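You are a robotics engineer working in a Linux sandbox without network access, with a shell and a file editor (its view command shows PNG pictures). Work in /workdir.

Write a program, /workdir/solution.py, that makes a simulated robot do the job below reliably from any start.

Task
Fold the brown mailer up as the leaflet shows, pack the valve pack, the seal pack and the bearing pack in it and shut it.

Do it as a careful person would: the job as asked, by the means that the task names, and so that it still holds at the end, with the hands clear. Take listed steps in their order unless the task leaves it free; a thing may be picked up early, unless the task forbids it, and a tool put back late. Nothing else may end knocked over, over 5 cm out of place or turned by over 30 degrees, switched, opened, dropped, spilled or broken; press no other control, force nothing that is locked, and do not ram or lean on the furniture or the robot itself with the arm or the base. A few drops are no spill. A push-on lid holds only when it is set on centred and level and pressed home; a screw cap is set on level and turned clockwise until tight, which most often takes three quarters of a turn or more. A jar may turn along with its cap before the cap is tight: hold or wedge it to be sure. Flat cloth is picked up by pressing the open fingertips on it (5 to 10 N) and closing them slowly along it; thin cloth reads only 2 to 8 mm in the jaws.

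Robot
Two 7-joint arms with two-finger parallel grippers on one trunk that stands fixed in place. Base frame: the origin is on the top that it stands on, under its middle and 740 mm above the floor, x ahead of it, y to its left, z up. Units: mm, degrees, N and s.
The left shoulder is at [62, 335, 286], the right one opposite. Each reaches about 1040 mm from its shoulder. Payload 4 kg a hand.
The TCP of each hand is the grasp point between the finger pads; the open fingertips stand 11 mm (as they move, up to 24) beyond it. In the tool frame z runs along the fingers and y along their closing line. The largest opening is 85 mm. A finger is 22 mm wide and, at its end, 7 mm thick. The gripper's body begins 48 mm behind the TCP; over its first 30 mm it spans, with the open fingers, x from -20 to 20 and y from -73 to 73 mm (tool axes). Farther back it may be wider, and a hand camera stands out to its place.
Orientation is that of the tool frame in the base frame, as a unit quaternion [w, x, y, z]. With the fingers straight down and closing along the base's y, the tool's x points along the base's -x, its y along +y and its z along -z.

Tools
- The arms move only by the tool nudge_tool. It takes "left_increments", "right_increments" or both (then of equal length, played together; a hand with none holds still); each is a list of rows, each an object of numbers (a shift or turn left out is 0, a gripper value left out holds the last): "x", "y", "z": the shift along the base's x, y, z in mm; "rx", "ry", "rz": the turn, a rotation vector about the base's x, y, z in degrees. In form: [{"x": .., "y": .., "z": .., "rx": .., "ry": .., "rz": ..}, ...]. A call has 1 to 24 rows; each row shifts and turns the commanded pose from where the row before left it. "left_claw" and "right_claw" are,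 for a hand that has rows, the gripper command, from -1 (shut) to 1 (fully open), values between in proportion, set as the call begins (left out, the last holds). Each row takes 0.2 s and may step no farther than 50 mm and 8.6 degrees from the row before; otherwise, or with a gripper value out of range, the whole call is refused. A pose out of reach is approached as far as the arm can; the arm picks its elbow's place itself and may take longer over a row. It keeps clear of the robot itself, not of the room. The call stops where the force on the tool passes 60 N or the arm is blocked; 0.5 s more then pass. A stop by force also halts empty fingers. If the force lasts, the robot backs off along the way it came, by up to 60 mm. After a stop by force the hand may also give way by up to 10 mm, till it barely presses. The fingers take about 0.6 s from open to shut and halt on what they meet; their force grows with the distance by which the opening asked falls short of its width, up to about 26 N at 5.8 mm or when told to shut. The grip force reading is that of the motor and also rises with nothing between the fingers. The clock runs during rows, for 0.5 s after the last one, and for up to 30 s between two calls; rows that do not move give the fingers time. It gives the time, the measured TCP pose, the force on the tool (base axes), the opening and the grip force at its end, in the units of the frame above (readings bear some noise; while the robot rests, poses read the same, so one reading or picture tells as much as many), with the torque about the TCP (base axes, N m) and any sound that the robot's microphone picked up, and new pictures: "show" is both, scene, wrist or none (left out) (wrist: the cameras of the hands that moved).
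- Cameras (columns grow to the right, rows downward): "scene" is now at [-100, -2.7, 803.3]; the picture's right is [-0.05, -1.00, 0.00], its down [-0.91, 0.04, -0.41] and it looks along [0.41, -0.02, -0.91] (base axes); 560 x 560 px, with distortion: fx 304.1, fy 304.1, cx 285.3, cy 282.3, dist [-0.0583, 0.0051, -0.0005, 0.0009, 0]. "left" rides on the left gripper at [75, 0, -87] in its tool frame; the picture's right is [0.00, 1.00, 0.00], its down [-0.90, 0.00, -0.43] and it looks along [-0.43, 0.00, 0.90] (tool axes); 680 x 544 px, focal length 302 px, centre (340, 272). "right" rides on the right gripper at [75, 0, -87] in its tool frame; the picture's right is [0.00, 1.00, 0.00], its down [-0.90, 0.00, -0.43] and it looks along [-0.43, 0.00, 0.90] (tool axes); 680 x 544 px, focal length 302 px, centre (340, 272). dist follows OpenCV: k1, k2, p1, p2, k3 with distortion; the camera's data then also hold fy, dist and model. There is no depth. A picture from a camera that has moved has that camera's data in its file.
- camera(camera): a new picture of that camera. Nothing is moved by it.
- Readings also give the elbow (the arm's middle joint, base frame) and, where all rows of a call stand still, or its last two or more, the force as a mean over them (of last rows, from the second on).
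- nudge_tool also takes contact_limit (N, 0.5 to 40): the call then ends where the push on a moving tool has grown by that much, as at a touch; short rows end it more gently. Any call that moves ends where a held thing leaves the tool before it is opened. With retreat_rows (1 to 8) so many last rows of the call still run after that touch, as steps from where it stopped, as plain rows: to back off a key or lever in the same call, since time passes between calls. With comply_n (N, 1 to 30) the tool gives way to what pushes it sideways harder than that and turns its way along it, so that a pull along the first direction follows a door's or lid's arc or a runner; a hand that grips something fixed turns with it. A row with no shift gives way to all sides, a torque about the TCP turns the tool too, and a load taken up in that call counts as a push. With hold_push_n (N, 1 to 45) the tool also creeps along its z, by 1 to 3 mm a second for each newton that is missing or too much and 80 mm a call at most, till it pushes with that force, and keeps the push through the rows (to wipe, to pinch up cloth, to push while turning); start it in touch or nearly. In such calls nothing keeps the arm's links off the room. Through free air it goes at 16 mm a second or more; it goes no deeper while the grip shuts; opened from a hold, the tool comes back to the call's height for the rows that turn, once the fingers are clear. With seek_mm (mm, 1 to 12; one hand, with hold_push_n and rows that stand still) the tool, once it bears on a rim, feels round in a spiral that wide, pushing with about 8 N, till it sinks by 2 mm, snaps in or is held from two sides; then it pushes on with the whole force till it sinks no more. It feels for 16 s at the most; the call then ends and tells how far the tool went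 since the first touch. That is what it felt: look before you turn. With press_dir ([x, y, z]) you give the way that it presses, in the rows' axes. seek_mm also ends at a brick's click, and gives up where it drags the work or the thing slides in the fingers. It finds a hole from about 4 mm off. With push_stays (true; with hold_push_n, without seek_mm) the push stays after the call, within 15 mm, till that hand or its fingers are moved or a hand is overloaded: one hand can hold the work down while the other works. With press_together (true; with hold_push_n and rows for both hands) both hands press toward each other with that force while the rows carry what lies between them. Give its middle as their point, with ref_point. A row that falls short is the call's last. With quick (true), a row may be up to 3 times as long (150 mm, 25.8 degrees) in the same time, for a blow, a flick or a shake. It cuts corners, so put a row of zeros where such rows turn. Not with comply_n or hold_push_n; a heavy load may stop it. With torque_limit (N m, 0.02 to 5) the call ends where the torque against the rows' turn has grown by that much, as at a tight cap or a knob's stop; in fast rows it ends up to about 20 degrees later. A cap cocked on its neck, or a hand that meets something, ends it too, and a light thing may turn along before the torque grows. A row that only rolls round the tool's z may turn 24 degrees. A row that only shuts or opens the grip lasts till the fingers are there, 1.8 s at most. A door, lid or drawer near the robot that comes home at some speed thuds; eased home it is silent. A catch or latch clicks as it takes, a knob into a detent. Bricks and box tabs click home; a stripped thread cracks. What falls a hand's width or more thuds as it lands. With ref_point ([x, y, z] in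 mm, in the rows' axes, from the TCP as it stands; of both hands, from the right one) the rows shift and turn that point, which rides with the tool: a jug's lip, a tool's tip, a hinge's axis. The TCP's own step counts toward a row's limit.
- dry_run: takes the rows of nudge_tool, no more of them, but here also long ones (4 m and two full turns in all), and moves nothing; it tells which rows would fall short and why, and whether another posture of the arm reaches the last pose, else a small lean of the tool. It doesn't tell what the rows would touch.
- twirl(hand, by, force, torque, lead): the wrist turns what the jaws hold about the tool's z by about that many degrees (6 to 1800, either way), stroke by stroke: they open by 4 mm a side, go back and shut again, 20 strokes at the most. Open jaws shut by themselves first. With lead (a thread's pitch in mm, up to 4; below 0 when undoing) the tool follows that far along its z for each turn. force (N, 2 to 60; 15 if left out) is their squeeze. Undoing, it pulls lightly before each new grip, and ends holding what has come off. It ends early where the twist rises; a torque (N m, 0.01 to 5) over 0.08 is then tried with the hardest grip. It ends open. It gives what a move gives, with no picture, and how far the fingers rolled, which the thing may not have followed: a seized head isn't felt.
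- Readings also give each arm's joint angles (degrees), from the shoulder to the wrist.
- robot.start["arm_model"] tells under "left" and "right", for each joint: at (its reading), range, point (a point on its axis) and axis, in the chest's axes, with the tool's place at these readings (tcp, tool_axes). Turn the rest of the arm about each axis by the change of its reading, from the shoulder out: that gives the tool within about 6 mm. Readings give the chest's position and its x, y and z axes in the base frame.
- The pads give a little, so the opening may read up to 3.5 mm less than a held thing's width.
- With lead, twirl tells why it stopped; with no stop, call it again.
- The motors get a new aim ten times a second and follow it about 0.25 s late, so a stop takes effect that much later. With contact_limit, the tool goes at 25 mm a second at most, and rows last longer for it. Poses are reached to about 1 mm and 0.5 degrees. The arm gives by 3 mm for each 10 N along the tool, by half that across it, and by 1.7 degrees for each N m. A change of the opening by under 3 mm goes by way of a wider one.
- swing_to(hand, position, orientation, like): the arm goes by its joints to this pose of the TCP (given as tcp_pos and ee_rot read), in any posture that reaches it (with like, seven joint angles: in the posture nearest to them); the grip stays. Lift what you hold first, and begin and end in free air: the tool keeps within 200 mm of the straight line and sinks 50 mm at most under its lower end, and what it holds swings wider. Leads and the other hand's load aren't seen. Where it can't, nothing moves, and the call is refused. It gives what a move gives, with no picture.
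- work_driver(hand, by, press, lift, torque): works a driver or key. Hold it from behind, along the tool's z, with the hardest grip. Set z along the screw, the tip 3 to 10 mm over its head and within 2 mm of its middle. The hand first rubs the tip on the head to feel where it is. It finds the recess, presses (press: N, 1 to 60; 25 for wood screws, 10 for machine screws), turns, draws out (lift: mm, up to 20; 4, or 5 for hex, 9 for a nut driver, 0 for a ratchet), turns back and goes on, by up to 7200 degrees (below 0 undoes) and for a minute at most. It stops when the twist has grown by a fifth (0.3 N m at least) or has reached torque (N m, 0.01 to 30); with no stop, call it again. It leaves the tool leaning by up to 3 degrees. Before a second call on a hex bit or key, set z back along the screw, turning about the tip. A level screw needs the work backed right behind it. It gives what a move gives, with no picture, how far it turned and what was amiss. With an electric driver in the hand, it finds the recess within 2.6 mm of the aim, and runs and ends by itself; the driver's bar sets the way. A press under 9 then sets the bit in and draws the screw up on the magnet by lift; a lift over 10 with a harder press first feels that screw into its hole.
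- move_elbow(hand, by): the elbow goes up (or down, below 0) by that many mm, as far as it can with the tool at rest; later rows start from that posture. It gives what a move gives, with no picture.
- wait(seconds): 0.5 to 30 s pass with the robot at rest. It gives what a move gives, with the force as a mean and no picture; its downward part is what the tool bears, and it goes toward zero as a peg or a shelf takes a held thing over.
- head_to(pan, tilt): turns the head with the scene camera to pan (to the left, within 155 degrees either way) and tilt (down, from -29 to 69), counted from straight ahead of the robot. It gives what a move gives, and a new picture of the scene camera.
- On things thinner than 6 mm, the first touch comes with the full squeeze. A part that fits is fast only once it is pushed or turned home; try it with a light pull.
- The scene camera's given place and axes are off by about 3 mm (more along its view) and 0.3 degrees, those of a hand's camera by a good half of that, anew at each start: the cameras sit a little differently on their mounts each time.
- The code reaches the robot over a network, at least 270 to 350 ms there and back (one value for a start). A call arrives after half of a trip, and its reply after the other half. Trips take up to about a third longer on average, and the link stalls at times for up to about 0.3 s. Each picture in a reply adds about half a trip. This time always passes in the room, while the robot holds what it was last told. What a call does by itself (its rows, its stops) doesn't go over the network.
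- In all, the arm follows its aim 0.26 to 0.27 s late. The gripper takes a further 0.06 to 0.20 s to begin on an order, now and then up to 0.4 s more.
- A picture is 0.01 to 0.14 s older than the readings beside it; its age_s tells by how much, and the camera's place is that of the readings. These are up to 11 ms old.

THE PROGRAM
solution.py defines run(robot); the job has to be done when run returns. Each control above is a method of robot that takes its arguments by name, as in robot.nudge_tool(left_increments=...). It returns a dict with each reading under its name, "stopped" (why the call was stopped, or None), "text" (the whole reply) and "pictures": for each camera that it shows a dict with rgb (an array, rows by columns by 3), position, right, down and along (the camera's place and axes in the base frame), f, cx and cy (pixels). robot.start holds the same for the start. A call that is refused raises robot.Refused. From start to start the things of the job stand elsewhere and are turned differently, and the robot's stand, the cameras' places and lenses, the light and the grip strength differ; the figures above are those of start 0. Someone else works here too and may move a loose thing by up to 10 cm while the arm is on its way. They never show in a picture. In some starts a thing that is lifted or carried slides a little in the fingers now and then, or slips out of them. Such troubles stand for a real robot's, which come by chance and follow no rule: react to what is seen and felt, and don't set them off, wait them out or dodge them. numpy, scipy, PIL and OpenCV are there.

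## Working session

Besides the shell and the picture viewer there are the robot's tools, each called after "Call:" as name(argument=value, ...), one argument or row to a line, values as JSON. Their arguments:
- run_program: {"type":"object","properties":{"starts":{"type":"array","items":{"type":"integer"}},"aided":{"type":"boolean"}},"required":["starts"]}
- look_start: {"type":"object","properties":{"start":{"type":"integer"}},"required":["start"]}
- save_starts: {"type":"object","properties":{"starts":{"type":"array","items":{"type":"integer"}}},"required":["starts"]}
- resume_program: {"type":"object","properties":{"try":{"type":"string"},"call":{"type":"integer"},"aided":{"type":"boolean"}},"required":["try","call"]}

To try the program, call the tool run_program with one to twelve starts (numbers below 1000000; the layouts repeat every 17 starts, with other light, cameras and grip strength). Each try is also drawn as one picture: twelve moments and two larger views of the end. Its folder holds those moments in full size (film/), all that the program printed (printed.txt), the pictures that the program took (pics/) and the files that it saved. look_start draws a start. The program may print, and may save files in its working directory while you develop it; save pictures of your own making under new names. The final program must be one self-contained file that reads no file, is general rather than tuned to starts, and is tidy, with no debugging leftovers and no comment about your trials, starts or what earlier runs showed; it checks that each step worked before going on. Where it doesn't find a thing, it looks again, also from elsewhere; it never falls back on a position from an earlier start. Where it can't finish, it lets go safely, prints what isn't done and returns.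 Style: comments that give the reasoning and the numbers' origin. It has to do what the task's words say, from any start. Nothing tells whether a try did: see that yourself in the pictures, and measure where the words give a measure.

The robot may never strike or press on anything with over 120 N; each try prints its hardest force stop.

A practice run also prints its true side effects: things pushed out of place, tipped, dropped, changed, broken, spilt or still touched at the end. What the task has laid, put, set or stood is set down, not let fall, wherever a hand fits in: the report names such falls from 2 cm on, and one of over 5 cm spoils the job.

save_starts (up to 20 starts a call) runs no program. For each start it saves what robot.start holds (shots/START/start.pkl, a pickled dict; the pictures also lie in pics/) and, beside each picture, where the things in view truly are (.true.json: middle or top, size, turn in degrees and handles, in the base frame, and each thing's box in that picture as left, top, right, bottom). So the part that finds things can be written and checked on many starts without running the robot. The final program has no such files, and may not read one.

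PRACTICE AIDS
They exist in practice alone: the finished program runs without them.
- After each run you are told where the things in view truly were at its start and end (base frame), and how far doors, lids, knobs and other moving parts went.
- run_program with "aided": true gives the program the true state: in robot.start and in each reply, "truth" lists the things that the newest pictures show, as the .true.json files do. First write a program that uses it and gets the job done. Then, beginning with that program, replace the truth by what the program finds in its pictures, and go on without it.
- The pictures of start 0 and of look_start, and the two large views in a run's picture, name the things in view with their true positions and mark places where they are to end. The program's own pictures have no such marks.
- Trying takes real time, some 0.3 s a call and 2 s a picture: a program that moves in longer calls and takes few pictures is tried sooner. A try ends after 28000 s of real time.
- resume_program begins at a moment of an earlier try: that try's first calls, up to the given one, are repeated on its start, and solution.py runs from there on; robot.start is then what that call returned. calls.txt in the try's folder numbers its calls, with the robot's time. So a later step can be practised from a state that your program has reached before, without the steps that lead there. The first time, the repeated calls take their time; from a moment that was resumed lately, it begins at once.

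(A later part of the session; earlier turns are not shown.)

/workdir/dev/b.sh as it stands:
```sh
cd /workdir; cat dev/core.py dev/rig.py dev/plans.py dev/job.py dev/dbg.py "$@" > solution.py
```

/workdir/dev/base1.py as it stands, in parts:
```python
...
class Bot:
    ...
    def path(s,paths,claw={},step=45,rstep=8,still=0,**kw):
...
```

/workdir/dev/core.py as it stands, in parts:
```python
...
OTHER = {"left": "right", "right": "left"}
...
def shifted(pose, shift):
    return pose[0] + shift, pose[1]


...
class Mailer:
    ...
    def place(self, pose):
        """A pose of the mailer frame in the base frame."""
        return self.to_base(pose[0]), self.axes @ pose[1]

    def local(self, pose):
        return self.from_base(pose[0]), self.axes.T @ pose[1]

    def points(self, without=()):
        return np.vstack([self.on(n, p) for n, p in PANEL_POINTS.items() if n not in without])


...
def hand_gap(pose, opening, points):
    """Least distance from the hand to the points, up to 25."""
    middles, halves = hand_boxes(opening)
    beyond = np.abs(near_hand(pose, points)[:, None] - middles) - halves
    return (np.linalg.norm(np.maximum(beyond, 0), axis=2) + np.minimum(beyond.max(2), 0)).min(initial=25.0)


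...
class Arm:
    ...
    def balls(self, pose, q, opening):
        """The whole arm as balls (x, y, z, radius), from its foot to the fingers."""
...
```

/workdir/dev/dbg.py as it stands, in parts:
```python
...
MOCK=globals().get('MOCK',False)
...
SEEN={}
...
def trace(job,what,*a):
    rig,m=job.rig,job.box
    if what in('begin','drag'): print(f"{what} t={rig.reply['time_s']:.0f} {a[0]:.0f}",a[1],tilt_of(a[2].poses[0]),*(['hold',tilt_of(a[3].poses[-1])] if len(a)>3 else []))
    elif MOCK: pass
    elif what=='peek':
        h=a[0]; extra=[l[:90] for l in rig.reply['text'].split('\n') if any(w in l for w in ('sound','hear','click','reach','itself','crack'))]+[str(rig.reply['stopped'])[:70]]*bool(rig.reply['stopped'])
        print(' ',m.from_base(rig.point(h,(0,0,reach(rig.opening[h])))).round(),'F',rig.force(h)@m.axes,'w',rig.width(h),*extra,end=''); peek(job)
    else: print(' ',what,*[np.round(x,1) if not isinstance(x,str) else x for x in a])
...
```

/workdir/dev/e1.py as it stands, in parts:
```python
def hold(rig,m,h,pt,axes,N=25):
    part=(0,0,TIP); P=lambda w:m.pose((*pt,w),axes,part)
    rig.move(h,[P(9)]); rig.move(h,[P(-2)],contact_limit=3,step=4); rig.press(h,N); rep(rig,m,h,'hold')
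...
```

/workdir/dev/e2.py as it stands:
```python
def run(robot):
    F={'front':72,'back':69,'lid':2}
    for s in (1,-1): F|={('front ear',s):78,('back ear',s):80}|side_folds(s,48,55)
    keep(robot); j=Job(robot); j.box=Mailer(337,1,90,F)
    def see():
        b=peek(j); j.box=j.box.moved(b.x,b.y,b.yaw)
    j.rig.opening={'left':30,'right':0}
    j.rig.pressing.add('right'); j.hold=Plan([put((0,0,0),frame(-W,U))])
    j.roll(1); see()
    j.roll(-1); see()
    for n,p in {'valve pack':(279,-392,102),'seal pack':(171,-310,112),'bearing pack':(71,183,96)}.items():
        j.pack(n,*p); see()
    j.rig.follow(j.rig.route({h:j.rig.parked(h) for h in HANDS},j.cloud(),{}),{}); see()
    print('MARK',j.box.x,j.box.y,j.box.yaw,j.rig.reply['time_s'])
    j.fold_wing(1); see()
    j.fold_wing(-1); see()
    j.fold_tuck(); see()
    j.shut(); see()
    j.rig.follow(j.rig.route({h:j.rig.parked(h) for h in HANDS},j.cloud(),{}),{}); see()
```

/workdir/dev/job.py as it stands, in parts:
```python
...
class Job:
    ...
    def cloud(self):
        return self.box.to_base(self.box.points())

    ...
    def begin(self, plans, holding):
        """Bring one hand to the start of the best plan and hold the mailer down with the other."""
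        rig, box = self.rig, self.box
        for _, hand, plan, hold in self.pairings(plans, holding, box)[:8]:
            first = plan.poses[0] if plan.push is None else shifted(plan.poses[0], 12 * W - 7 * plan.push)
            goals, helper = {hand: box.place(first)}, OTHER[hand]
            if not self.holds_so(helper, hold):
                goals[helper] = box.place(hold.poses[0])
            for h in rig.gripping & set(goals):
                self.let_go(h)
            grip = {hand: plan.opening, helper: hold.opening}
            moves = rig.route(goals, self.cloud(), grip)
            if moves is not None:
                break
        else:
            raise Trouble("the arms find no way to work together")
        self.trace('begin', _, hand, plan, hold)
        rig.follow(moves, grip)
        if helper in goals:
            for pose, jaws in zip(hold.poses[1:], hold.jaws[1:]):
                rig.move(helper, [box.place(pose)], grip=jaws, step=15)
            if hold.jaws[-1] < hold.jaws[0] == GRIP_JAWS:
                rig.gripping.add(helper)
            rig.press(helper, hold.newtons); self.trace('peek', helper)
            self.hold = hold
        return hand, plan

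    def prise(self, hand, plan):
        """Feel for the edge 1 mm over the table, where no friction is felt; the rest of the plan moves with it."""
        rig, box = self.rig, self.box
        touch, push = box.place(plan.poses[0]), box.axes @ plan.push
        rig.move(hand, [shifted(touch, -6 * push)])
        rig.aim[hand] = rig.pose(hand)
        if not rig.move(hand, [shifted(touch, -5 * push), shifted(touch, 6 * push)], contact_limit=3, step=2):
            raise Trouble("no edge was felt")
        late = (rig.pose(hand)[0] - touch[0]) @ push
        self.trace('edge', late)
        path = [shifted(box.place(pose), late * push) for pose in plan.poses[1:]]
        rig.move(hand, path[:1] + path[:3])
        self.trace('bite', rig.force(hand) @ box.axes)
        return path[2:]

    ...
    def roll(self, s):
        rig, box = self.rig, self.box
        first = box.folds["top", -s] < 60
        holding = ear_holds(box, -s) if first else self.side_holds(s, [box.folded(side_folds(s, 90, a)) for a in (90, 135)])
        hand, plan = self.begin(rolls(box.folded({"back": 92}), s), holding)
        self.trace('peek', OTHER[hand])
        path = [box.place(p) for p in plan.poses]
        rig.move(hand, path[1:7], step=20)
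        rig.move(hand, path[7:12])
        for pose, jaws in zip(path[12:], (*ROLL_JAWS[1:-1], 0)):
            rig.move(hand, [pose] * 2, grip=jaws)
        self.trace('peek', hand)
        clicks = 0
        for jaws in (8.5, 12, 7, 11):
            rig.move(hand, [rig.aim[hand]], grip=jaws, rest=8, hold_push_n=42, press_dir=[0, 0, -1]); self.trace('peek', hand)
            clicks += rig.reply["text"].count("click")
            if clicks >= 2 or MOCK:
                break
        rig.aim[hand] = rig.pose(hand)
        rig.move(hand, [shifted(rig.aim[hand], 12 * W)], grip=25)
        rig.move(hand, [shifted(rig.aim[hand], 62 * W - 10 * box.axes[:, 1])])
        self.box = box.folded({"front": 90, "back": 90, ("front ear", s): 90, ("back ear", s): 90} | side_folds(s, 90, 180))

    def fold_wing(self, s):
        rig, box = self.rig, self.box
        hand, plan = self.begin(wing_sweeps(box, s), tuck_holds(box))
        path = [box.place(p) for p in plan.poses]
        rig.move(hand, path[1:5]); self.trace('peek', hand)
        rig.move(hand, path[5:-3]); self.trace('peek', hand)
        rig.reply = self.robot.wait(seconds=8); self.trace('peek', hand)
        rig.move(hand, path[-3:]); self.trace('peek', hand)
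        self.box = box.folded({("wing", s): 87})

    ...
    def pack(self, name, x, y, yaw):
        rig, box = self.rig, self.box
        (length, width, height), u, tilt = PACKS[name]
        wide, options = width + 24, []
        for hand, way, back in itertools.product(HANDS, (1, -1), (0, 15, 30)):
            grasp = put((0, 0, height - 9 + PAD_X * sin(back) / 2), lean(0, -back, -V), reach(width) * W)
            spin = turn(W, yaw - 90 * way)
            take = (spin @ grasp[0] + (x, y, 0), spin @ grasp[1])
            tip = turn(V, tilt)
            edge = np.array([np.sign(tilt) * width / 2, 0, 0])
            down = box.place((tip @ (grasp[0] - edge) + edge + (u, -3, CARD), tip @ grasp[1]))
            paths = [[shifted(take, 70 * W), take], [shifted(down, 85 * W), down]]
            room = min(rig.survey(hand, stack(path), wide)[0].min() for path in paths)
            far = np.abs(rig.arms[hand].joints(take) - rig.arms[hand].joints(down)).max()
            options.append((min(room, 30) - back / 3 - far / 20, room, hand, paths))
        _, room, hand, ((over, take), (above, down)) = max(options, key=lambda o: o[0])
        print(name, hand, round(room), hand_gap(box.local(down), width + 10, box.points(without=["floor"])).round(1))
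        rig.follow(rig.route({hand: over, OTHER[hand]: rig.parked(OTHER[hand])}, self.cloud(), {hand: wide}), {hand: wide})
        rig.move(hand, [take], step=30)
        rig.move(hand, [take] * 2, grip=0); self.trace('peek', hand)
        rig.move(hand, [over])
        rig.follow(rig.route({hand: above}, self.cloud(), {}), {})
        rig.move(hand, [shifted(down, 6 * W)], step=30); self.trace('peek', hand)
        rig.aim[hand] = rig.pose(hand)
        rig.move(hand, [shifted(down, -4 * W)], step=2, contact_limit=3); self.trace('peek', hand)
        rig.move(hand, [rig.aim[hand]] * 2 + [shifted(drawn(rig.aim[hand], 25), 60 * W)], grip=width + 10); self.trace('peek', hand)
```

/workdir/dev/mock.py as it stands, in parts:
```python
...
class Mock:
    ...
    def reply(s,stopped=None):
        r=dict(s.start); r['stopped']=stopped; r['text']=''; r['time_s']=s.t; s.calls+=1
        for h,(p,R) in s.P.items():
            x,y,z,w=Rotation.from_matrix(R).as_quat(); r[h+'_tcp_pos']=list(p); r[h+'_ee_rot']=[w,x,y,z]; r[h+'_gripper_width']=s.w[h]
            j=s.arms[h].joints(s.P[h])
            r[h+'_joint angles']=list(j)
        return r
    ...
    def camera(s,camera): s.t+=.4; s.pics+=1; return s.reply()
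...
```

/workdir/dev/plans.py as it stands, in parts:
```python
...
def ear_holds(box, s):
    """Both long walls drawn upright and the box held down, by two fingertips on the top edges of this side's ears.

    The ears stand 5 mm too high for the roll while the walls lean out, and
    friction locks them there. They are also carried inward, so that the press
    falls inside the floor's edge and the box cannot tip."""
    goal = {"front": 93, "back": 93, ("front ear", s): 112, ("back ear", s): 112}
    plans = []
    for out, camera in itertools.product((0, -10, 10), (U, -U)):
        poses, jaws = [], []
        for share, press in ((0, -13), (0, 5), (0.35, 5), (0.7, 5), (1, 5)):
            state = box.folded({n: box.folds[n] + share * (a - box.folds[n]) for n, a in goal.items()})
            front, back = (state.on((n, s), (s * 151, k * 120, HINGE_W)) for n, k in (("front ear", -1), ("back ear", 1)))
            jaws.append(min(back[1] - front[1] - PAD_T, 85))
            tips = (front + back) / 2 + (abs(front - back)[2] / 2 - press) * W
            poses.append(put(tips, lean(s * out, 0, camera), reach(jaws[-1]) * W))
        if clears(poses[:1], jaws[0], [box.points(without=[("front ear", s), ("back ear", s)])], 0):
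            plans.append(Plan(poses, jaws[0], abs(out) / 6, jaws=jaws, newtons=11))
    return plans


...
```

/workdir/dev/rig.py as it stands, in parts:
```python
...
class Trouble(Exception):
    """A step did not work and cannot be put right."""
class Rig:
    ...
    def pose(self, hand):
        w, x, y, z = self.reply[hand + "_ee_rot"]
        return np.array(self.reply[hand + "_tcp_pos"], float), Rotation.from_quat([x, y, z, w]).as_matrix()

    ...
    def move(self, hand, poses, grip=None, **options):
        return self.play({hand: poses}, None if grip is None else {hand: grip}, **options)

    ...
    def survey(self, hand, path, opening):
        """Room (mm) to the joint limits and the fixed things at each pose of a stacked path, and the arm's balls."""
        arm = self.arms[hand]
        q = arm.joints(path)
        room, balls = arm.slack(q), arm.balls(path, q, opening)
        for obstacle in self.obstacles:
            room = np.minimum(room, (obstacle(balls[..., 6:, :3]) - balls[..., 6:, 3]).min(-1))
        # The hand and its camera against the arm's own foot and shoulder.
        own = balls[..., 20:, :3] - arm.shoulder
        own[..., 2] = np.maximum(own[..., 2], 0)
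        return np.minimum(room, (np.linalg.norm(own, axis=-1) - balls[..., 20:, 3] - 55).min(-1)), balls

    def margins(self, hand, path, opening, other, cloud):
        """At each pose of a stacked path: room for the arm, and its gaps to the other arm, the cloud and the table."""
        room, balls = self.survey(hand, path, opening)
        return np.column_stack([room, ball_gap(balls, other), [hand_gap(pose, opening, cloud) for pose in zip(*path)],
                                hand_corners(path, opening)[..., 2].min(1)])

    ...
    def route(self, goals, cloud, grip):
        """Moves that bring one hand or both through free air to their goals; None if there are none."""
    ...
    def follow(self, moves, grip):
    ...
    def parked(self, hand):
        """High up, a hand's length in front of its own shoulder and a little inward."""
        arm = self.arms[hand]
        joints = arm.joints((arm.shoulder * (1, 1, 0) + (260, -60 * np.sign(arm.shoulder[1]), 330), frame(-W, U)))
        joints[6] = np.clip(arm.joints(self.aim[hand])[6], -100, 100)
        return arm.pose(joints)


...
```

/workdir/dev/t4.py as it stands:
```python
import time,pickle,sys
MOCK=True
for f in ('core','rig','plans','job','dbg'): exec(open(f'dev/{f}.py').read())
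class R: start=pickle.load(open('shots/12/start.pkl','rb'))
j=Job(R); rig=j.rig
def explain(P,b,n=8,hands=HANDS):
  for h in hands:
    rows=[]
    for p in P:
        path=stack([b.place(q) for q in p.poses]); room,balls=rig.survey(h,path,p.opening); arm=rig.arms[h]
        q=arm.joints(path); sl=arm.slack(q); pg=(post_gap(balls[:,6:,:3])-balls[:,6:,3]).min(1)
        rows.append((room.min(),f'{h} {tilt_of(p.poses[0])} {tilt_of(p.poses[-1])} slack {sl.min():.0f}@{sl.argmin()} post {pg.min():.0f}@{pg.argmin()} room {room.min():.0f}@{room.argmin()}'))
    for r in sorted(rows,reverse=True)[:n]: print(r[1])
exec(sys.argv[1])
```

```bash
cd /workdir; FROM=dev/s030.pkl python3 dev/mock.py 12 2>&1 | tail -12; python3 dev/t4.py "
import json
for n in range(17):
    T={}
    for c in ('scene','left','right'):
        for t in json.load(open(f'shots/{n}/pics/000_{c}.true.json'))['things']: T[t['name']]=t
    out=[]
    for name,((l,w,h),u,tilt) in PACKS.items():
        if name not in T: out.append('?'); continue
        x,y,_=T[name]['centre']; yaw=T[name]['yaw']; best={}
        for hand,way,back in itertools.product(HANDS,(1,-1),(0,15,30,-15,-30)):
            g=put((0,0,h-9),lean(0,-back,-V),reach(w)*W); sp=turn(W,yaw-90*way); take=(sp@g[0]+(x,y,0),sp@g[1])
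            r=rig.survey(hand,stack([shifted(take,70*W),take]),w+24)[0].min()
            best[back]=max(best.get(back,(-999,)),(round(r),hand[0]))
        out.append(f'({x:.0f},{y:.0f},{yaw:.0f}) '+' '.join(f'{best[b][1]}{best[b][0]}' for b in (0,15,30)))
    print(n,' | '.join(out))
"
```

```text
    m=Mock(int(n),ns); t=time.time(); ns['run'](m); print('start',n,'sim',round(m.t),'calls',m.calls,'pics',m.pics,'cpu',round(time.time()-t,1))
                                      ~~~~~~~~~^^^
  File "solution.py", line 1248, in run
    j.pack(n,*p); see()
    ~~~~~~^^^^^^
  File "solution.py", line 1175, in pack
    rig.follow(rig.route({hand: over, OTHER[hand]: rig.parked(OTHER[hand])}, self.cloud(), {hand: wide}), {hand: wide})
    ~~~~~~~~~~^^^^^^^^^^^^^^^^^^^^^^^^^^^^^^^^^^^^^^^^^^^^^^^^^^^^^^^^^^^^^^^^^^^^^^^^^^^^^^^^^^^^^^^^^^^^^^^^^^^^^^^^^
  File "solution.py", line 520, in follow
    for paths in moves:
                 ^^^^^
TypeError: 'NoneType' object is not iterable
0 (294,-363,155) r-5 r67 r127 | (110,-218,10) l58 l108 l110 | (166,316,117) r51 r66 r57
1 (309,-263,145) l59 r62 r117 | (124,-247,-170) l64 l97 l94 | (226,462,-44) l-23 l-1 l39
2 (274,-342,-24) l3 l55 r117 | (16,-231,-80) l2 l12 r-4 | (165,264,178) r84 r75 r61
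3 (210,-64,154) l67 l125 l114 | (130,55,161) r28 r47 r52 | (66,654,27) l30 l76 l128
4 (141,-209,-161) l77 l111 l120 | (201,-358,-116) l7 l65 l73 | (213,423,-112) r-50 r12 l77
5 (508,626,-87) l111 l95 l87 | (574,382,-91) l101 l121 l128 | (90,158,1) r54 r73 r86
6 (91,211,97) r48 r38 l30 | (377,52,171) r93 l130 l107 | (250,-430,32) r-20 r26 r80
7 (143,-157,176) l85 l116 l112 | (272,-175,134) l113 l71 r78 | (249,392,-139) r-50 l37 l105
8 (287,-348,-115) r-9 l52 l87 | (51,-211,180) l24 l74 l103 | (319,338,-44) l3 l64 l120
9 (289,-363,142) r-7 r61 r120 | (184,-382,93) l-32 l6 l17 | (291,244,-39) r75 r88 l129
10 (43,184,-47) r23 r51 r41 | (245,156,175) r103 r113 l122 | (254,-447,-15) r-12 r62 r122
11 (247,-588,-51) r29 r100 r136 | (-7,-600,140) r10 r59 r110 | (121,103,162) r33 r50 r63
12 (279,-392,102) r-9 r35 r87 | (171,-310,112) l55 l19 l2 | (71,183,96) r39 r28 r28
13 (528,603,-179) l113 l76 l34 | (533,455,157) l90 l109 l74 | (167,127,-71) r77 r76 l62
14 (237,-383,180) l-50 r26 r95 | (339,-372,-25) r12 r83 r144 | (117,215,73) r62 r68 l26
15 (64,-148,146) l41 l75 l82 | (316,-118,-1) l101 l106 r150 | (224,497,122) l-8 l25 l68
16 (200,-694,46) r55 r97 r145 | (29,-637,75) r23 r94 r142 | (257,51,77) r68 r130 l110
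```

```bash
cd /workdir; python3 - <<'E'
s=open('dev/rig.py').read()
old=s[s.index("        # The hand and its camera against the arm's own foot and shoulder."):s.index("    def margins(")]
new='''        # The hand and its camera against both arms' feet and shoulders.
        for foot in self.arms.values():
            off = balls[..., 20:, :3] - foot.shoulder
            off[..., 2] = np.maximum(off[..., 2], 0)
            room = np.minimum(room, (np.linalg.norm(off, axis=-1) - balls[..., 20:, 3] - 55).min(-1))
        return room, balls

'''
s=s.replace(old,new); open('dev/rig.py','w').write(s)
s=open('dev/job.py').read()
old=s[s.index("        _, room, hand, ((over, take)"):s.index("        rig.move(hand, [take], step=30)")]
new='''        for _, room, hand, ((over, take), (above, down)) in sorted(options, key=lambda o: -o[0]):
            moves = rig.route({hand: over, OTHER[hand]: rig.parked(OTHER[hand])}, self.cloud(), {hand: wide})
            print(name, hand, round(room), hand_gap(box.local(down), width + 10, box.points(without=["floor"])).round(1), moves is not None)
            if moves: break
        rig.follow(moves, {hand: wide})
'''
s=s.replace(old,new); open('dev/job.py','w').write(s)
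E
sh dev/b.sh dev/e2.py; FROM=dev/s030.pkl python3 dev/mock.py 12 2>&1 | grep -v '^ '
```

```text
begin t=271 26 left lean(45,-8,-v)@[209.  -8.  77.] hold lean(-0,-0,-u)@[-88.   0.  47.]
begin t=26 22 right lean(-45,-8,-v)@[-209.   -8.   77.] hold lean(-0,-0,+u)@[ 70. -10.   4.]
valve pack right 35 14.1 True
seal pack left -21 9.4 False
seal pack left -21 9.4 False
seal pack right -23 -0.3 True
!! MOCK call 40 {'right': (-9, '[-38.  22.  -0. 147. -23.  40.  -9.]')}
!! MOCK call 41 {'right': (-23, '[-38.  40.  -0. 150. -42.  22.  13.]')}
!! MOCK call 42 {'right': (-23, '[-38.  40.  -0. 150. -42.  22.  13.]')}
!! MOCK call 43 {'right': (-19, '[-38.  31.  -0. 149. -30.  30.  -0.]')}
bearing pack right 12 25.0 True
MARK 337 1 90 107.0
begin t=107 27 left lean(15,-12,+u)@[131.  93. 155.] hold lean(-0,3,+u)@[  0.  75. 217.]
begin t=133 26 right lean(-15,-12,+u)@[-131.   93.  155.] hold lean(-0,3,+u)@[  0.  75. 217.]
begin t=156 20 right lean(-40,-2,+u)@[-32.  60. 256.] hold lean(24,-0,+u)@[113.  25.  66.]
begin t=172 39 right lean(-0,10,+u)@[-30. 114. 229.] hold lean(24,-0,+u)@[113.  25.  66.]
start 12 sim 199 calls 104 pics 11 cpu 16.1
```

```bash
cd /workdir; python3 dev/t4.py "
import json
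for n in range(17):
    T={}
    class R: start=pickle.load(open(f'shots/{n}/start.pkl','rb'))
    rig=Rig(R)
    for c in ('scene','left','right'):
        for t in json.load(open(f'shots/{n}/pics/000_{c}.true.json'))['things']: T[t['name']]=t
    out=[]
    for name,((l,w,h),u,tilt) in PACKS.items():
        x,y,_=T[name]['centre']; yaw=T[name]['yaw']; best={}
        for hand,way,back in itertools.product(HANDS,(0,90,180,270),(0,15,30,45,-15,-30,-45)):
            ww=w if way%180 else l
            if ww>76: continue
            g=put((0,0,h-9),lean(0,-back,-V),reach(ww)*W); sp=turn(W,yaw+way); take=(sp@g[0]+(x,y,0),sp@g[1])
            r=rig.survey(hand,stack([shifted(take,40*W),take]),min(ww+16,85))[0].min()
            key='direct' if way%180 and 0<=back<=30 else 'other'
            best[key]=max(best.get(key,(-999,)),(round(r),hand[0],back,way))
        out.append(f'({x:.0f},{y:.0f},{yaw:.0f}) '+str(best['direct'][:3])+(str(best['other']) if best['direct'][0]<12 else ''))
    print(n,[a.shoulder.round()[:2] for a in rig.arms.values()][0],' | '.join(out))
"
```

```text
0 [ 60. 330.] (294,-363,155) (127, 'r', 30) | (110,-218,10) (32, 'l', 30) | (166,316,117) (20, 'r', 30)
1 [ 60. 330.] (309,-263,145) (117, 'r', 30) | (124,-247,-170) (23, 'l', 30) | (226,462,-44) (39, 'l', 30)
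2 [ 60. 330.] (274,-342,-24) (117, 'r', 30) | (16,-231,-80) (1, 'l', 15)(4, 'r', 45, 0) | (165,264,178) (49, 'r', 30)
3 [ 60. 330.] (210,-64,154) (125, 'l', 15) | (130,55,161) (53, 'r', 30) | (66,654,27) (128, 'l', 30)
4 [ 60. 330.] (141,-209,-161) (66, 'l', 30) | (201,-358,-116) (37, 'l', 30) | (213,423,-112) (77, 'l', 30)
5 [ 60. 330.] (508,626,-87) (111, 'l', 0) | (574,382,-91) (130, 'l', 30) | (90,158,1) (60, 'r', 30)
6 [ 60. 330.] (91,211,97) (30, 'l', 30) | (377,52,171) (130, 'l', 15) | (250,-430,32) (80, 'r', 30)
7 [ 60. 330.] (143,-157,176) (90, 'l', 30) | (272,-175,134) (114, 'l', 0) | (249,392,-139) (105, 'l', 30)
8 [ 60. 330.] (287,-348,-115) (89, 'l', 30) | (51,-211,180) (-6, 'l', 30)(11, 'r', 45, 90) | (319,338,-44) (120, 'l', 30)
9 [ 60. 330.] (289,-363,142) (120, 'r', 30) | (184,-382,93) (11, 'r', 30)(63, 'r', 45, 0) | (291,244,-39) (130, 'l', 30)
10 [ 60. 330.] (43,184,-47) (51, 'r', 15) | (245,156,175) (123, 'l', 30) | (254,-447,-15) (122, 'r', 30)
11 [ 60. 330.] (247,-588,-51) (147, 'r', 30) | (-7,-600,140) (110, 'r', 30) | (121,103,162) (65, 'r', 30)
12 [ 60. 330.] (279,-392,102) (87, 'r', 30) | (171,-310,112) (-20, 'l', 30)(53, 'r', 45, 0) | (71,183,96) (14, 'r', 15)
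13 [ 60. 330.] (528,603,-179) (113, 'l', 0) | (533,455,157) (111, 'l', 15) | (167,127,-71) (66, 'r', 0)
14 [ 60. 330.] (237,-383,180) (95, 'r', 30) | (339,-372,-25) (144, 'r', 30) | (117,215,73) (26, 'l', 30)
15 [ 60. 330.] (64,-148,146) (45, 'l', 15) | (316,-118,-1) (151, 'r', 30) | (224,497,122) (68, 'l', 30)
16 [ 60. 330.] (200,-694,46) (146, 'r', 30) | (29,-637,75) (152, 'r', 30) | (257,51,77) (133, 'r', 15)
```

```bash
cd /workdir; sed -i "s/'seal pack':(171,-310,112),//" dev/e2.py; sh dev/b.sh dev/e2.py; FROM=dev/s030.pkl python3 dev/mock.py 12 2>&1 | grep -v '^ '
```

```text
begin t=271 26 left lean(45,-8,-v)@[209.  -8.  77.] hold lean(-0,-0,-u)@[-88.   0.  47.]
begin t=26 22 right lean(-45,-8,-v)@[-209.   -8.   77.] hold lean(-0,-0,+u)@[ 70. -10.   4.]
valve pack right 35 14.1 True
bearing pack right 12 25.0 True
MARK 337 1 90 116.10000000000002
begin t=116 27 left lean(15,-12,+u)@[131.  93. 155.] hold lean(-0,3,+u)@[  0.  75. 217.]
begin t=142 26 right lean(-15,-12,+u)@[-131.   93.  155.] hold lean(-0,3,+u)@[  0.  75. 217.]
begin t=166 20 right lean(-40,-2,+u)@[-32.  60. 256.] hold lean(24,-0,+u)@[113.  25.  66.]
begin t=182 39 right lean(-0,10,+u)@[-30. 114. 229.] hold lean(24,-0,+u)@[113.  25.  66.]
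start 12 sim 208 calls 100 pics 10 cpu 12.8
```

Call:
resume_program(
  try="030_start12",
  call=137,
  aided=true,
)

```text
start 12: the program ran to its end; ended at 534 s after 146 calls; force stops 4, the hardest at 83 N; side effects: spare valve was dropped, not set down; valve pack was let fall 7 cm into its place; picture: runs/037_start12/film.png
truly, at the start (base frame, mm): brown mailer middle [265.0, -62.0, 2.0], turned 105.0 degrees; valve pack middle [279.0, -392.0, 10.0], turned 102.0 degrees; brown mailer inside top [262.0, -63.0, 3.0], turned 105.0 degrees; seal pack middle [171.0, -310.0, 9.0], turned 112.0 degrees; bearing pack middle [71.0, 183.0, 9.0], turned 96.0 degrees; brown mailer left inner wall middle [320.0, -264.0, 2.0], turned to 0.0 degrees (shut 90.0, open 0.0); brown mailer front wall middle [360.0, -36.0, 2.0], turned to 0.0 degrees (shut 90.0, open 0.0); brown mailer left front ear middle [394.0, -167.0, 2.0], turned to -0.0 degrees (shut 90.0, open 0.0); brown mailer left wall top middle [311.0, -231.0, 2.0], turned to 0.0 degrees (shut 90.0, open 0.0); brown mailer left outer wall middle [302.0, -197.0, 2.0], turned to 0.0 degrees (shut 90.0, open 0.0); brown mailer right front ear middle [324.0, 93.0, 2.0], turned to -0.0 degrees (shut 90.0, open 0.0); brown mailer left back ear middle [207.0, -217.0, 2.0], turned to 0.0 degrees (shut 90.0, open 0.0)
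truly, at the end (base frame, mm): brown mailer middle [332.0, 2.0, 2.0], turned 91.0 degrees; valve pack middle [340.0, -42.0, 23.0], turned 166.0 degrees; brown mailer inside top [328.0, 2.0, 3.0], turned 91.0 degrees; seal pack middle [171.0, -310.0, 9.0], turned 112.0 degrees; bearing pack middle [335.0, 18.0, 12.0], turned -177.0 degrees; brown mailer right lid wing middle [216.0, 120.0, 122.0], turned to 0.3 degrees (shut 90.0, open 0.0); brown mailer left lid wing middle [222.0, -121.0, 122.0], turned to 0.2 degrees (shut 90.0, open 0.0); brown mailer left inner wall middle [335.0, -121.0, 90.0], turned to 55.8 degrees (shut 90.0, open 0.0); brown mailer right inner wall middle [329.0, 133.0, 64.0], turned to 72.5 degrees (shut 90.0, open 0.0); brown mailer left wall top middle [335.0, -137.0, 60.0], turned to 5.1 degrees (shut 90.0, open 0.0); brown mailer right wall top middle [328.0, 159.0, 46.0], turned to 38.3 degrees (shut 90.0, open 0.0); brown mailer tuck flap middle [190.0, -1.0, 209.0], turned to 0.2 degrees (shut 90.0, open 0.0); brown mailer right back ear middle [278.0, 111.0, 41.0], turned to 80.0 degrees (shut 90.0, open 0.0); brown mailer right front ear middle [381.0, 115.0, 41.0], turned to 76.4 degrees (shut 90.0, open 0.0); brown mailer right outer wall middle [329.0, 135.0, 22.0], turned to 40.0 degrees (shut 90.0, open 0.0); brown mailer left back ear middle [283.0, -107.0, 41.0], turned to 84.9 degrees (shut 90.0, open 0.0)
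truly, parts that move: brown mailer left inner wall turns from 90 (shut) to 0 (open) degrees: 0 at the start, 0 to 89.8 on the way, 55.8 at the end; brown mailer front wall turns from 90 (shut) to 0 (open) degrees: 0 at the start, 0 to 92 on the way, 66.5 at the end; brown mailer left front ear turns from 90 (shut) to 0 (open) degrees: -0 at the start, -0 to 149.3 on the way, 86.2 at the end; brown mailer left wall top turns from 90 (shut) to 0 (open) degrees: 0 at the start, 0 to 15.5 on the way, 5.1 at the end; brown mailer left outer wall turns from 90 (shut) to 0 (open) degrees: 0 at the start, 0 to 107.1 on the way, 62.1 at the end; brown mailer right front ear turns from 90 (shut) to 0 (open) degrees: -0 at the start, -0 to 90.1 on the way, 76.4 at the end; brown mailer left back ear turns from 90 (shut) to 0 (open) degrees: 0 at the start, 0 to 89.1 on the way, 84.9 at the end; brown mailer right inner wall turns from 90 (shut) to 0 (open) degrees: 54.7 at the start, 54.6 to 139.7 on the way, 72.5 at the end
40 o-=63 t-=5
valve pack right 35 14.1 True
  [-397.   66.   11.] F [0.6 0.7 0. ] w 39.8   T X=332 Y=7 be-=88 o-=51 yaw=93
  [-53.  -6.  67.] F [-0.3 -0.7  5.6] w 44.4 stopped in row 3 (right hand): the force on the tool passed its limit    T X=330 Y=17 i+=72 i-=82 lid=5 vx=339 vy=-37 vz=87
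  [-53.  -5.  68.] F [-0.6 -0.1  1.8] w 44.4 stopped in row 3 (right hand): the force on the tool changed by as muc   T t-=6
  [-43. -12. 151.] F [ 0.4  0.6 -0.1] w 50.2   T back=66 i-=78 t-=7 vy=-40 vz=90
   T 
bearing pack right 12 25.0 True
  [180. 251.   8.] F [-0.4  0.2 -0.2] w 34.9   T bx=70
  [-1. -2. 18.] F [-0.8  0.7  0. ] w 34.9   T X=331 Y=1 bx=333 by=16 bz=19 o-=62 vy=-43 vz=23 yaw=91
  [-1. -3. 11.] F [-0.2  0.   0.6] w 34.9 stopped in row 6 (right hand): the force on the tool changed by as muc   T bx=334 bz=12 i-=56
  [ -2. -11.  98.] F [0.3 0.3 0. ] w 45.5   T 
   T 
   T t-=5
MARK 331.0 1.0 91.0 410.8
begin t=411 27 left lean(15,-12,+u)@[131.  93. 155.] hold lean(-0,3,+u)@[  0.  75. 217.]
  [ -0.  74. 192.] F [ 0.2 -0.2  0.8] w 0.0   T 
  [123.  29. 152.] F [-0.7 -0.2  0. ] w 0.0   T 
  [ 66.  33. 152.] F [-0.6  0.2  0.1] w 0.0   T 
  [ 67.  32. 152.] F [ 0.2 -0.   0.8] w 0.0   T 
  [128.  32. 153.] F [0.1 1.  0.2] w 0.0   T 
   T 
begin t=446 26 right lean(-15,-12,+u)@[-131.   93.  155.] hold lean(-0,3,+u)@[  0.  75. 217.]
  [  1.  75. 192.] F [ 0.2  0.5 -0.3] w 0.0   T 
  [-123.   29.  155.] F [-0.3  0.8  0. ] w 0.2   T 
  [-67.  33. 155.] F [-0.5  0.4  0.2] w 0.2   T 
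  [-67.  33. 155.] F [-0.2 -0.2  0.7] w 0.2   T 
  [-128.   34.  155.] F [0.3 0.7 0.4] w 0.2   T 
   T 
begin t=475 18 left lean(40,-2,+u)@[ 32.  60. 256.] hold lean(-24,-0,-u)@[-113.   25.   66.]
  [-114.   26.   74.] F [-3.9  4.3 15.7] w 0.2   T i-=89 o-=67 t-=12
  [ -0.  61. 217.] F [ 0.3 -0.4  0.8] w 0.3   T by=17
  [  1.  92. 186.] F [ 0.9  0.1 -1.1] w 0.3   T bx=335
  [ 30.  48. 234.] F [ 0.3 -1.   0.5] w 29.9   T 
   T 
begin t=501 38 left lean(-0,-2,+u)@[  0. 116. 234.] hold lean(-24,-0,-u)@[-113.   25.   66.]
  [  1.   6. 189.] F [ 0.5  0.2 -1. ] w 36.6   T X=332 Y=2 vy=-42
  [  1. -30. 155.] F [ 1.7 -0.6  0.1] w 36.6   T 
  [  1. -30. 111.] F [ 1.2 -0.6 -0.1] w 36.6   T front=66
  [  1. -38.  86.] F [-0.4  0.1 -0.2] w 36.6   T 
  [  2. -45.  88.] F [-0.7  0.1 -0.4] w 36.6   T 
  [  2. -47.  63.] F [-0.2 -0.4  0.2] w 36.6   T o-=66 vx=340
  [  1. -47.  20.] F [ 2.1  3.2 13.7] w 37.1   T bz=11
  [  1. -47.  64.] F [0.  0.7 1.1] w 37.1   T by=18 bz=12
   T 
   T be-=85 i-=56 t-=5
```

```bash
cd /workdir; head -24 runs/037_start12/printed.txt; sed -n '138,175p' runs/037_start12/calls.txt | tr '\n' ';'
```

```text
begin t=271 26 left lean(45,-8,-v)@[209.  -8.  77.] hold lean(-0,-0,-u)@[-88.   0.  47.]
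  [-87.  -2.  52.] F [-1.  -1.  10.2] w 37.2   T X=337 back=90 bx=71 by=183 bz=9 front=92 i+=55 i-=55 lid=2 o+=43 o-=48 sx=171 sy=-310 sz=9 vx=279 vy=-392 vz=10 yaw=90
  [-87.  -2.  52.] F [-1.  -1.  10.2] w 37.2   T 
  [105.  14.  19.] F [-1.4  1.8  7. ] w 9.2   T X=336 Y=1 be+=90 fe+=90 i+=122 o+=90 t+=57
  [104.  11.  13.] F [ 1.9  5.6 41.2] w 10.4   T i+=110 t+=69
  [103.  10.  12.] F [ 2.3  5.6 42.8] w 11.9   T 
  [104.  10.  12.] F [ 4.   4.6 42.8] w 10.6   T Y=0
  [104.  10.  12.] F [ 2.5  5.  41.7] w 10.9   T yaw=89
   T X=337 Y=3 i+=76 o+=83 t+=41
begin t=313 22 right lean(-45,-8,-v)@[-209.   -8.   77.] hold lean(-0,-0,+u)@[ 70. -10.   4.]
  [71. -8.  2.] F [ 1.7  7.4 38.7] w 0.0   T X=333 Y=-9 back=75 be+=81 fe+=77 fe-=77 front=78 i+=75 o+=38 o-=46 t+=39 yaw=91
  [71. -8.  2.] F [ 1.7  7.4 38.7] w 0.0   T 
  [-84.  -4.  69.] F [-2.3 -1.  14.2] w 18.9 stopped in row 3 (right hand): the force on the tool passed its limit    T X=331 Y=3 back=67 front=66 i+=74 i-=86 o-=106 t-=3 yaw=92
  [-84.  -4.  69.] F [-3.7  2.9 41.8] w 15.2   T i-=85 t-=4
  [-83.  -4.  69.] F [-4.6  3.3 41.1] w 16.4   T i-=81 o-=107 t-=8
  [-83.  -4.  69.] F [-4.8  3.2 43.2] w 15.9   T X=332 i-=83 t-=6
  [-83.  -4.  69.] F [-2.1  3.  40.9] w 16.3   T i-=82 t-=7
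   T X=331 Y=8 back=65 fe-=88 front=65 i-=56 o+=40 o-=63 t-=5
valve pack right 35 14.1 True
  [-397.   66.   11.] F [0.6 0.7 0. ] w 39.8   T X=332 Y=7 be-=88 o-=51 yaw=93
  [-53.  -6.  67.] F [-0.3 -0.7  5.6] w 44.4 stopped in row 3 (right hand): the force on the tool passed its limit    T X=330 Y=17 i+=72 i-=82 lid=5 vx=339 vy=-37 vz=87
  [-53.  -5.  68.] F [-0.6 -0.1  1.8] w 44.4 stopped in row 3 (right hand): the force on the tool changed by as muc   T t-=6
  [-43. -12. 151.] F [ 0.4  0.6 -0.1] w 50.2   T back=66 i-=78 t-=7 vy=-40 vz=90
   T 
138 272.8 s nudge_tool;139 276.9 s nudge_tool;140 278.1 s nudge_tool;141 280.1 s nudge_tool;142 281.8 s nudge_tool;143 283.4 s nudge_tool;144 285.3 s nudge_tool;145 285.6 s camera;146 286.2 s camera;147 288.8 s nudge_tool;148 291.1 s nudge_tool;149 292.6 s nudge_tool;150 293.9 s nudge_tool;151 295.8 s nudge_tool;152 296.1 s camera;153 299.0 s nudge_tool;154 299.4 s camera;155 302.3 s nudge_tool;156 302.6 s camera;157 305.7 s nudge_tool;158 306.1 s camera;159 308.9 s nudge_tool;160 309.3 s camera;161 311.1 s nudge_tool;162 313.1 s nudge_tool;163 313.5 s camera;164 318.6 s nudge_tool;165 324.4 s nudge_tool;166 325.5 s nudge_tool;167 327.4 s nudge_tool;168 327.8 s camera;169 328.3 s camera;170 331.5 s nudge_tool;171 334.1 s nudge_tool;172 335.2 s nudge_tool;173 336.7 s nudge_tool;174 338.1 s nudge_tool;175 338.4 s camera;
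```

```bash
cd /workdir
python3 - <<'E'
s=open('dev/plans.py').read()
s=s.replace("(0.7, 5), (1, 5)):","(0.7, 5), (1.04, 5), (0.84, 4)):")
open('dev/plans.py','w').write(s)
s=open('dev/job.py').read()
s=s.replace("""            if clicks >= 2 or MOCK:
                break
""","""            if clicks >= 2 or MOCK:
                break
        else:
            raise Trouble("no click")
""")
s=s.replace("for jaws in (8.5, 12, 7, 11):","for jaws in (8.5, 12):")
s=s.replace("rig.move(helper, [box.place(pose)], grip=jaws, step=15)","rig.move(helper, [box.place(pose)], grip=jaws, step=15)\n                if len(hold.jaws) > 5 and jaws < 50: self.trace('peek', helper)")
s=s.replace("""        rig.move(hand, path[1:5]); self.trace('peek', hand)
        rig.move(hand, path[5:-3])""","""        rig.move(hand, path[1:5]); self.trace('peek', hand)
        rig.move(hand, path[5:-3])""")
open('dev/job.py','w').write(s)
s=open('dev/e2.py').read()
s=s.replace("    j.fold_wing(1); see()\n","    j.fold_wing(1); see()\n    if not MOCK and SEEN.get(('wing',1),0)<60: return\n")
open('dev/e2.py','w').write(s)
E
sh dev/b.sh dev/e2.py; FROM=dev/s030.pkl python3 dev/mock.py 12 2>&1 | grep -v '^ '
```

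```text
begin t=271 26 left lean(45,-8,-v)@[209.  -8.  77.] hold lean(-0,-0,-u)@[-92.   0.  50.]
begin t=27 22 right lean(-45,-8,-v)@[-209.   -8.   77.] hold lean(-0,-0,+u)@[ 70. -10.   4.]
valve pack right 35 14.1 True
bearing pack right 12 25.0 True
MARK 337 1 90 115.50000000000001
begin t=116 27 left lean(15,-12,+u)@[131.  93. 155.] hold lean(-0,3,+u)@[  0.  75. 217.]
begin t=141 26 right lean(-15,-12,+u)@[-131.   93.  155.] hold lean(-0,3,+u)@[  0.  75. 217.]
begin t=165 20 right lean(-40,-2,+u)@[-32.  60. 256.] hold lean(24,-0,+u)@[113.  25.  66.]
begin t=181 39 right lean(-0,10,+u)@[-30. 114. 229.] hold lean(24,-0,+u)@[113.  25.  66.]
start 12 sim 207 calls 100 pics 10 cpu 13.9
```

Call:
resume_program(
  try="030_start12",
  call=137,
  aided=true,
)

```text
start 12: the program crashed; ended at 306 s after 23 calls; force stops 0; side effects: spares mailer left front ear is still touched; spares mailer left back ear is still touched; spares mailer right side is still touched; spares mailer right roll is still touched; spares mailer left dust is still touched; picture: runs/038_start12/film.png
truly, at the start (base frame, mm): brown mailer middle [265.0, -62.0, 2.0], turned 105.0 degrees; valve pack middle [279.0, -392.0, 10.0], turned 102.0 degrees; brown mailer inside top [262.0, -63.0, 3.0], turned 105.0 degrees; seal pack middle [171.0, -310.0, 9.0], turned 112.0 degrees; bearing pack middle [71.0, 183.0, 9.0], turned 96.0 degrees; brown mailer left inner wall middle [320.0, -264.0, 2.0], turned to 0.0 degrees (shut 90.0, open 0.0); brown mailer front wall middle [360.0, -36.0, 2.0], turned to 0.0 degrees (shut 90.0, open 0.0); brown mailer left front ear middle [394.0, -167.0, 2.0], turned to -0.0 degrees (shut 90.0, open 0.0); brown mailer left wall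 top middle [311.0, -231.0, 2.0], turned to 0.0 degrees (shut 90.0, open 0.0); brown mailer left outer wall middle [302.0, -197.0, 2.0], turned to 0.0 degrees (shut 90.0, open 0.0); brown mailer right front ear middle [324.0, 93.0, 2.0], turned to -0.0 degrees (shut 90.0, open 0.0); brown mailer left back ear middle [207.0, -217.0, 2.0], turned to 0.0 degrees (shut 90.0, open 0.0)
truly, at the end (base frame, mm): brown mailer middle [336.0, 0.0, 2.0], turned 90.0 degrees; valve pack middle [279.0, -392.0, 10.0], turned 102.0 degrees; brown mailer inside top [332.0, 0.0, 3.0], turned 90.0 degrees; seal pack middle [171.0, -310.0, 9.0], turned 112.0 degrees; bearing pack middle [71.0, 183.0, 9.0], turned 96.0 degrees; brown mailer right inner wall middle [337.0, 101.0, 36.0], turned to 108.2 degrees (shut 90.0, open 0.0); brown mailer right outer wall middle [337.0, 109.0, 33.0], turned to 89.8 degrees (shut 90.0, open 0.0); brown mailer right wall top middle [337.0, 105.0, 66.0], turned to 70.0 degrees (shut 90.0, open 0.0); brown mailer right front ear middle [373.0, 105.0, 31.0], turned to 89.6 degrees (shut 90.0, open 0.0); brown mailer right back ear middle [300.0, 105.0, 32.0], turned to 89.6 degrees (shut 90.0, open 0.0); brown mailer left front ear middle [372.0, -98.0, 31.0], turned to 103.6 degrees (shut 90.0, open 0.0); brown mailer left back ear middle [299.0, -98.0, 32.0], turned to 102.4 degrees (shut 90.0, open 0.0); brown mailer left inner wall middle [335.0, -148.0, 83.0], turned to 55.4 degrees (shut 90.0, open 0.0); brown mailer left outer wall middle [336.0, -129.0, 25.0], turned to 47.7 degrees (shut 90.0, open 0.0); brown mailer left wall top middle [335.0, -153.0, 51.0], turned to 0.6 degrees (shut 90.0, open 0.0); brown mailer left lid wing middle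 [270.0, -120.0, 131.0], turned to 0.2 degrees (shut 90.0, open 0.0)
truly, parts that move: brown mailer left inner wall turns from 90 (shut) to 0 (open) degrees: 0 at the start, 0 to 55.4 on the way, 55.4 at the end; brown mailer front wall turns from 90 (shut) to 0 (open) degrees: 0 at the start, 0 to 92 on the way, 91.4 at the end; brown mailer left front ear turns from 90 (shut) to 0 (open) degrees: -0 at the start, -0 to 103.6 on the way, 103.6 at the end; brown mailer left wall top turns from 90 (shut) to 0 (open) degrees: 0 at the start, 0 to 0.7 on the way, 0.6 at the end; brown mailer left outer wall turns from 90 (shut) to 0 (open) degrees: 0 at the start, 0 to 47.9 on the way, 47.7 at the end; brown mailer right front ear turns from 90 (shut) to 0 (open) degrees: -0 at the start, -0 to 90.1 on the way, 89.6 at the end; brown mailer left back ear turns from 90 (shut) to 0 (open) degrees: 0 at the start, 0 to 102.4 on the way, 102.4 at the end; brown mailer right inner wall turns from 90 (shut) to 0 (open) degrees: 54.7 at the start, 54.6 to 139.2 on the way, 108.2 at the end
begin t=271 26 left lean(45,-8,-v)@[209.  -8.  77.] hold lean(-0,-0,-u)@[-92.   0.  50.]
  [-95.  -1.  56.] F [-1.5 -0.6  7.4] w 46.2   T X=337 back=88 bx=71 by=183 bz=9 front=90 i+=55 i-=55 lid=3 o+=43 o-=48 sx=171 sy=-310 sz=9 vx=279 vy=-392 vz=10 yaw=90
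  [-87.  -2.  51.] F [-1.9 -0.6 10.5] w 38.1   T back=90 front=92 lid=1
  [-90.  -0.  54.] F [ 1.6 -0.2  3.6] w 41.5   T back=88 front=90 lid=4
  [-90.  -1.  51.] F [-0.4  0.1  8.8] w 42.4   T back=90 front=92 lid=1
  [-90.  -1.  51.] F [-0.4  0.1  8.8] w 42.4   T 
  [104.  15.  18.] F [-0.3  0.2  8.2] w 9.6   T X=336 be+=90 fe+=90 i+=123 o+=90 t+=56
  [103.  12.  13.] F [ 2.4  4.8 40.8] w 11.1   T i+=109 t+=70
  [103.  11.  12.] F [ 3.5  5.1 42.5] w 11.8   T 
Traceback (most recent call last):
  File "solution.py", line 1252, in run
    j.roll(1); see()
    ~~~~~~^^^
  File "solution.py", line 1124, in roll
    raise Trouble("no click")
<run_path>.Trouble: no click
```

```bash
cd /workdir
python3 - <<'E'
s=open('dev/plans.py').read()
s=s.replace("(0.7, 5), (1.04, 5), (0.84, 4)):","(0.7, 5), (0.95, 5)):")
open('dev/plans.py','w').write(s)
s=open('dev/job.py').read()
a=s.index("        clicks = 0"); b=s.index("        rig.aim[hand] = rig.pose(hand)\n        rig.move(hand, [shifted(rig.aim[hand], 12 * W)], grip=25)")
s=s[:a]+'''        clicks = 0
        def note():
            self.trace('peek', hand)
            if not MOCK: print('      ', [(t['name'][19:24], t['now']) for t in self.robot.camera(camera='scene')['truth'] if 'wall' in t['name'] and ('right', 'left')[s < 0] in t['name']], rig.reply[hand + '_gripper_force'])
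            return rig.reply["text"].count("click") + 2 * MOCK
        rig.move(hand, [rig.aim[hand]] * 2, grip=12); note()
        rig.move(hand, [rig.aim[hand]], rest=6, hold_push_n=30, press_dir=[0, 0, -1]); clicks += note()
        for jaws, newtons in ((6, 30), (0, 30), (0, 45)):
            rig.move(hand, [rig.aim[hand]], grip=jaws, rest=6, hold_push_n=newtons, press_dir=[0, 0, -1]); clicks += note()
            if clicks >= 2:
                break
        else:
            raise Trouble("no click")
'''+s[b:]
s=s.replace("\n                if len(hold.jaws) > 5 and jaws < 50: self.trace('peek', helper)","")
open('dev/job.py','w').write(s)
E
sh dev/b.sh dev/e2.py; FROM=dev/s030.pkl python3 dev/mock.py 12 2>&1 | tail -1
```

```text
start 12 sim 214 calls 104 pics 10 cpu 12.5
```

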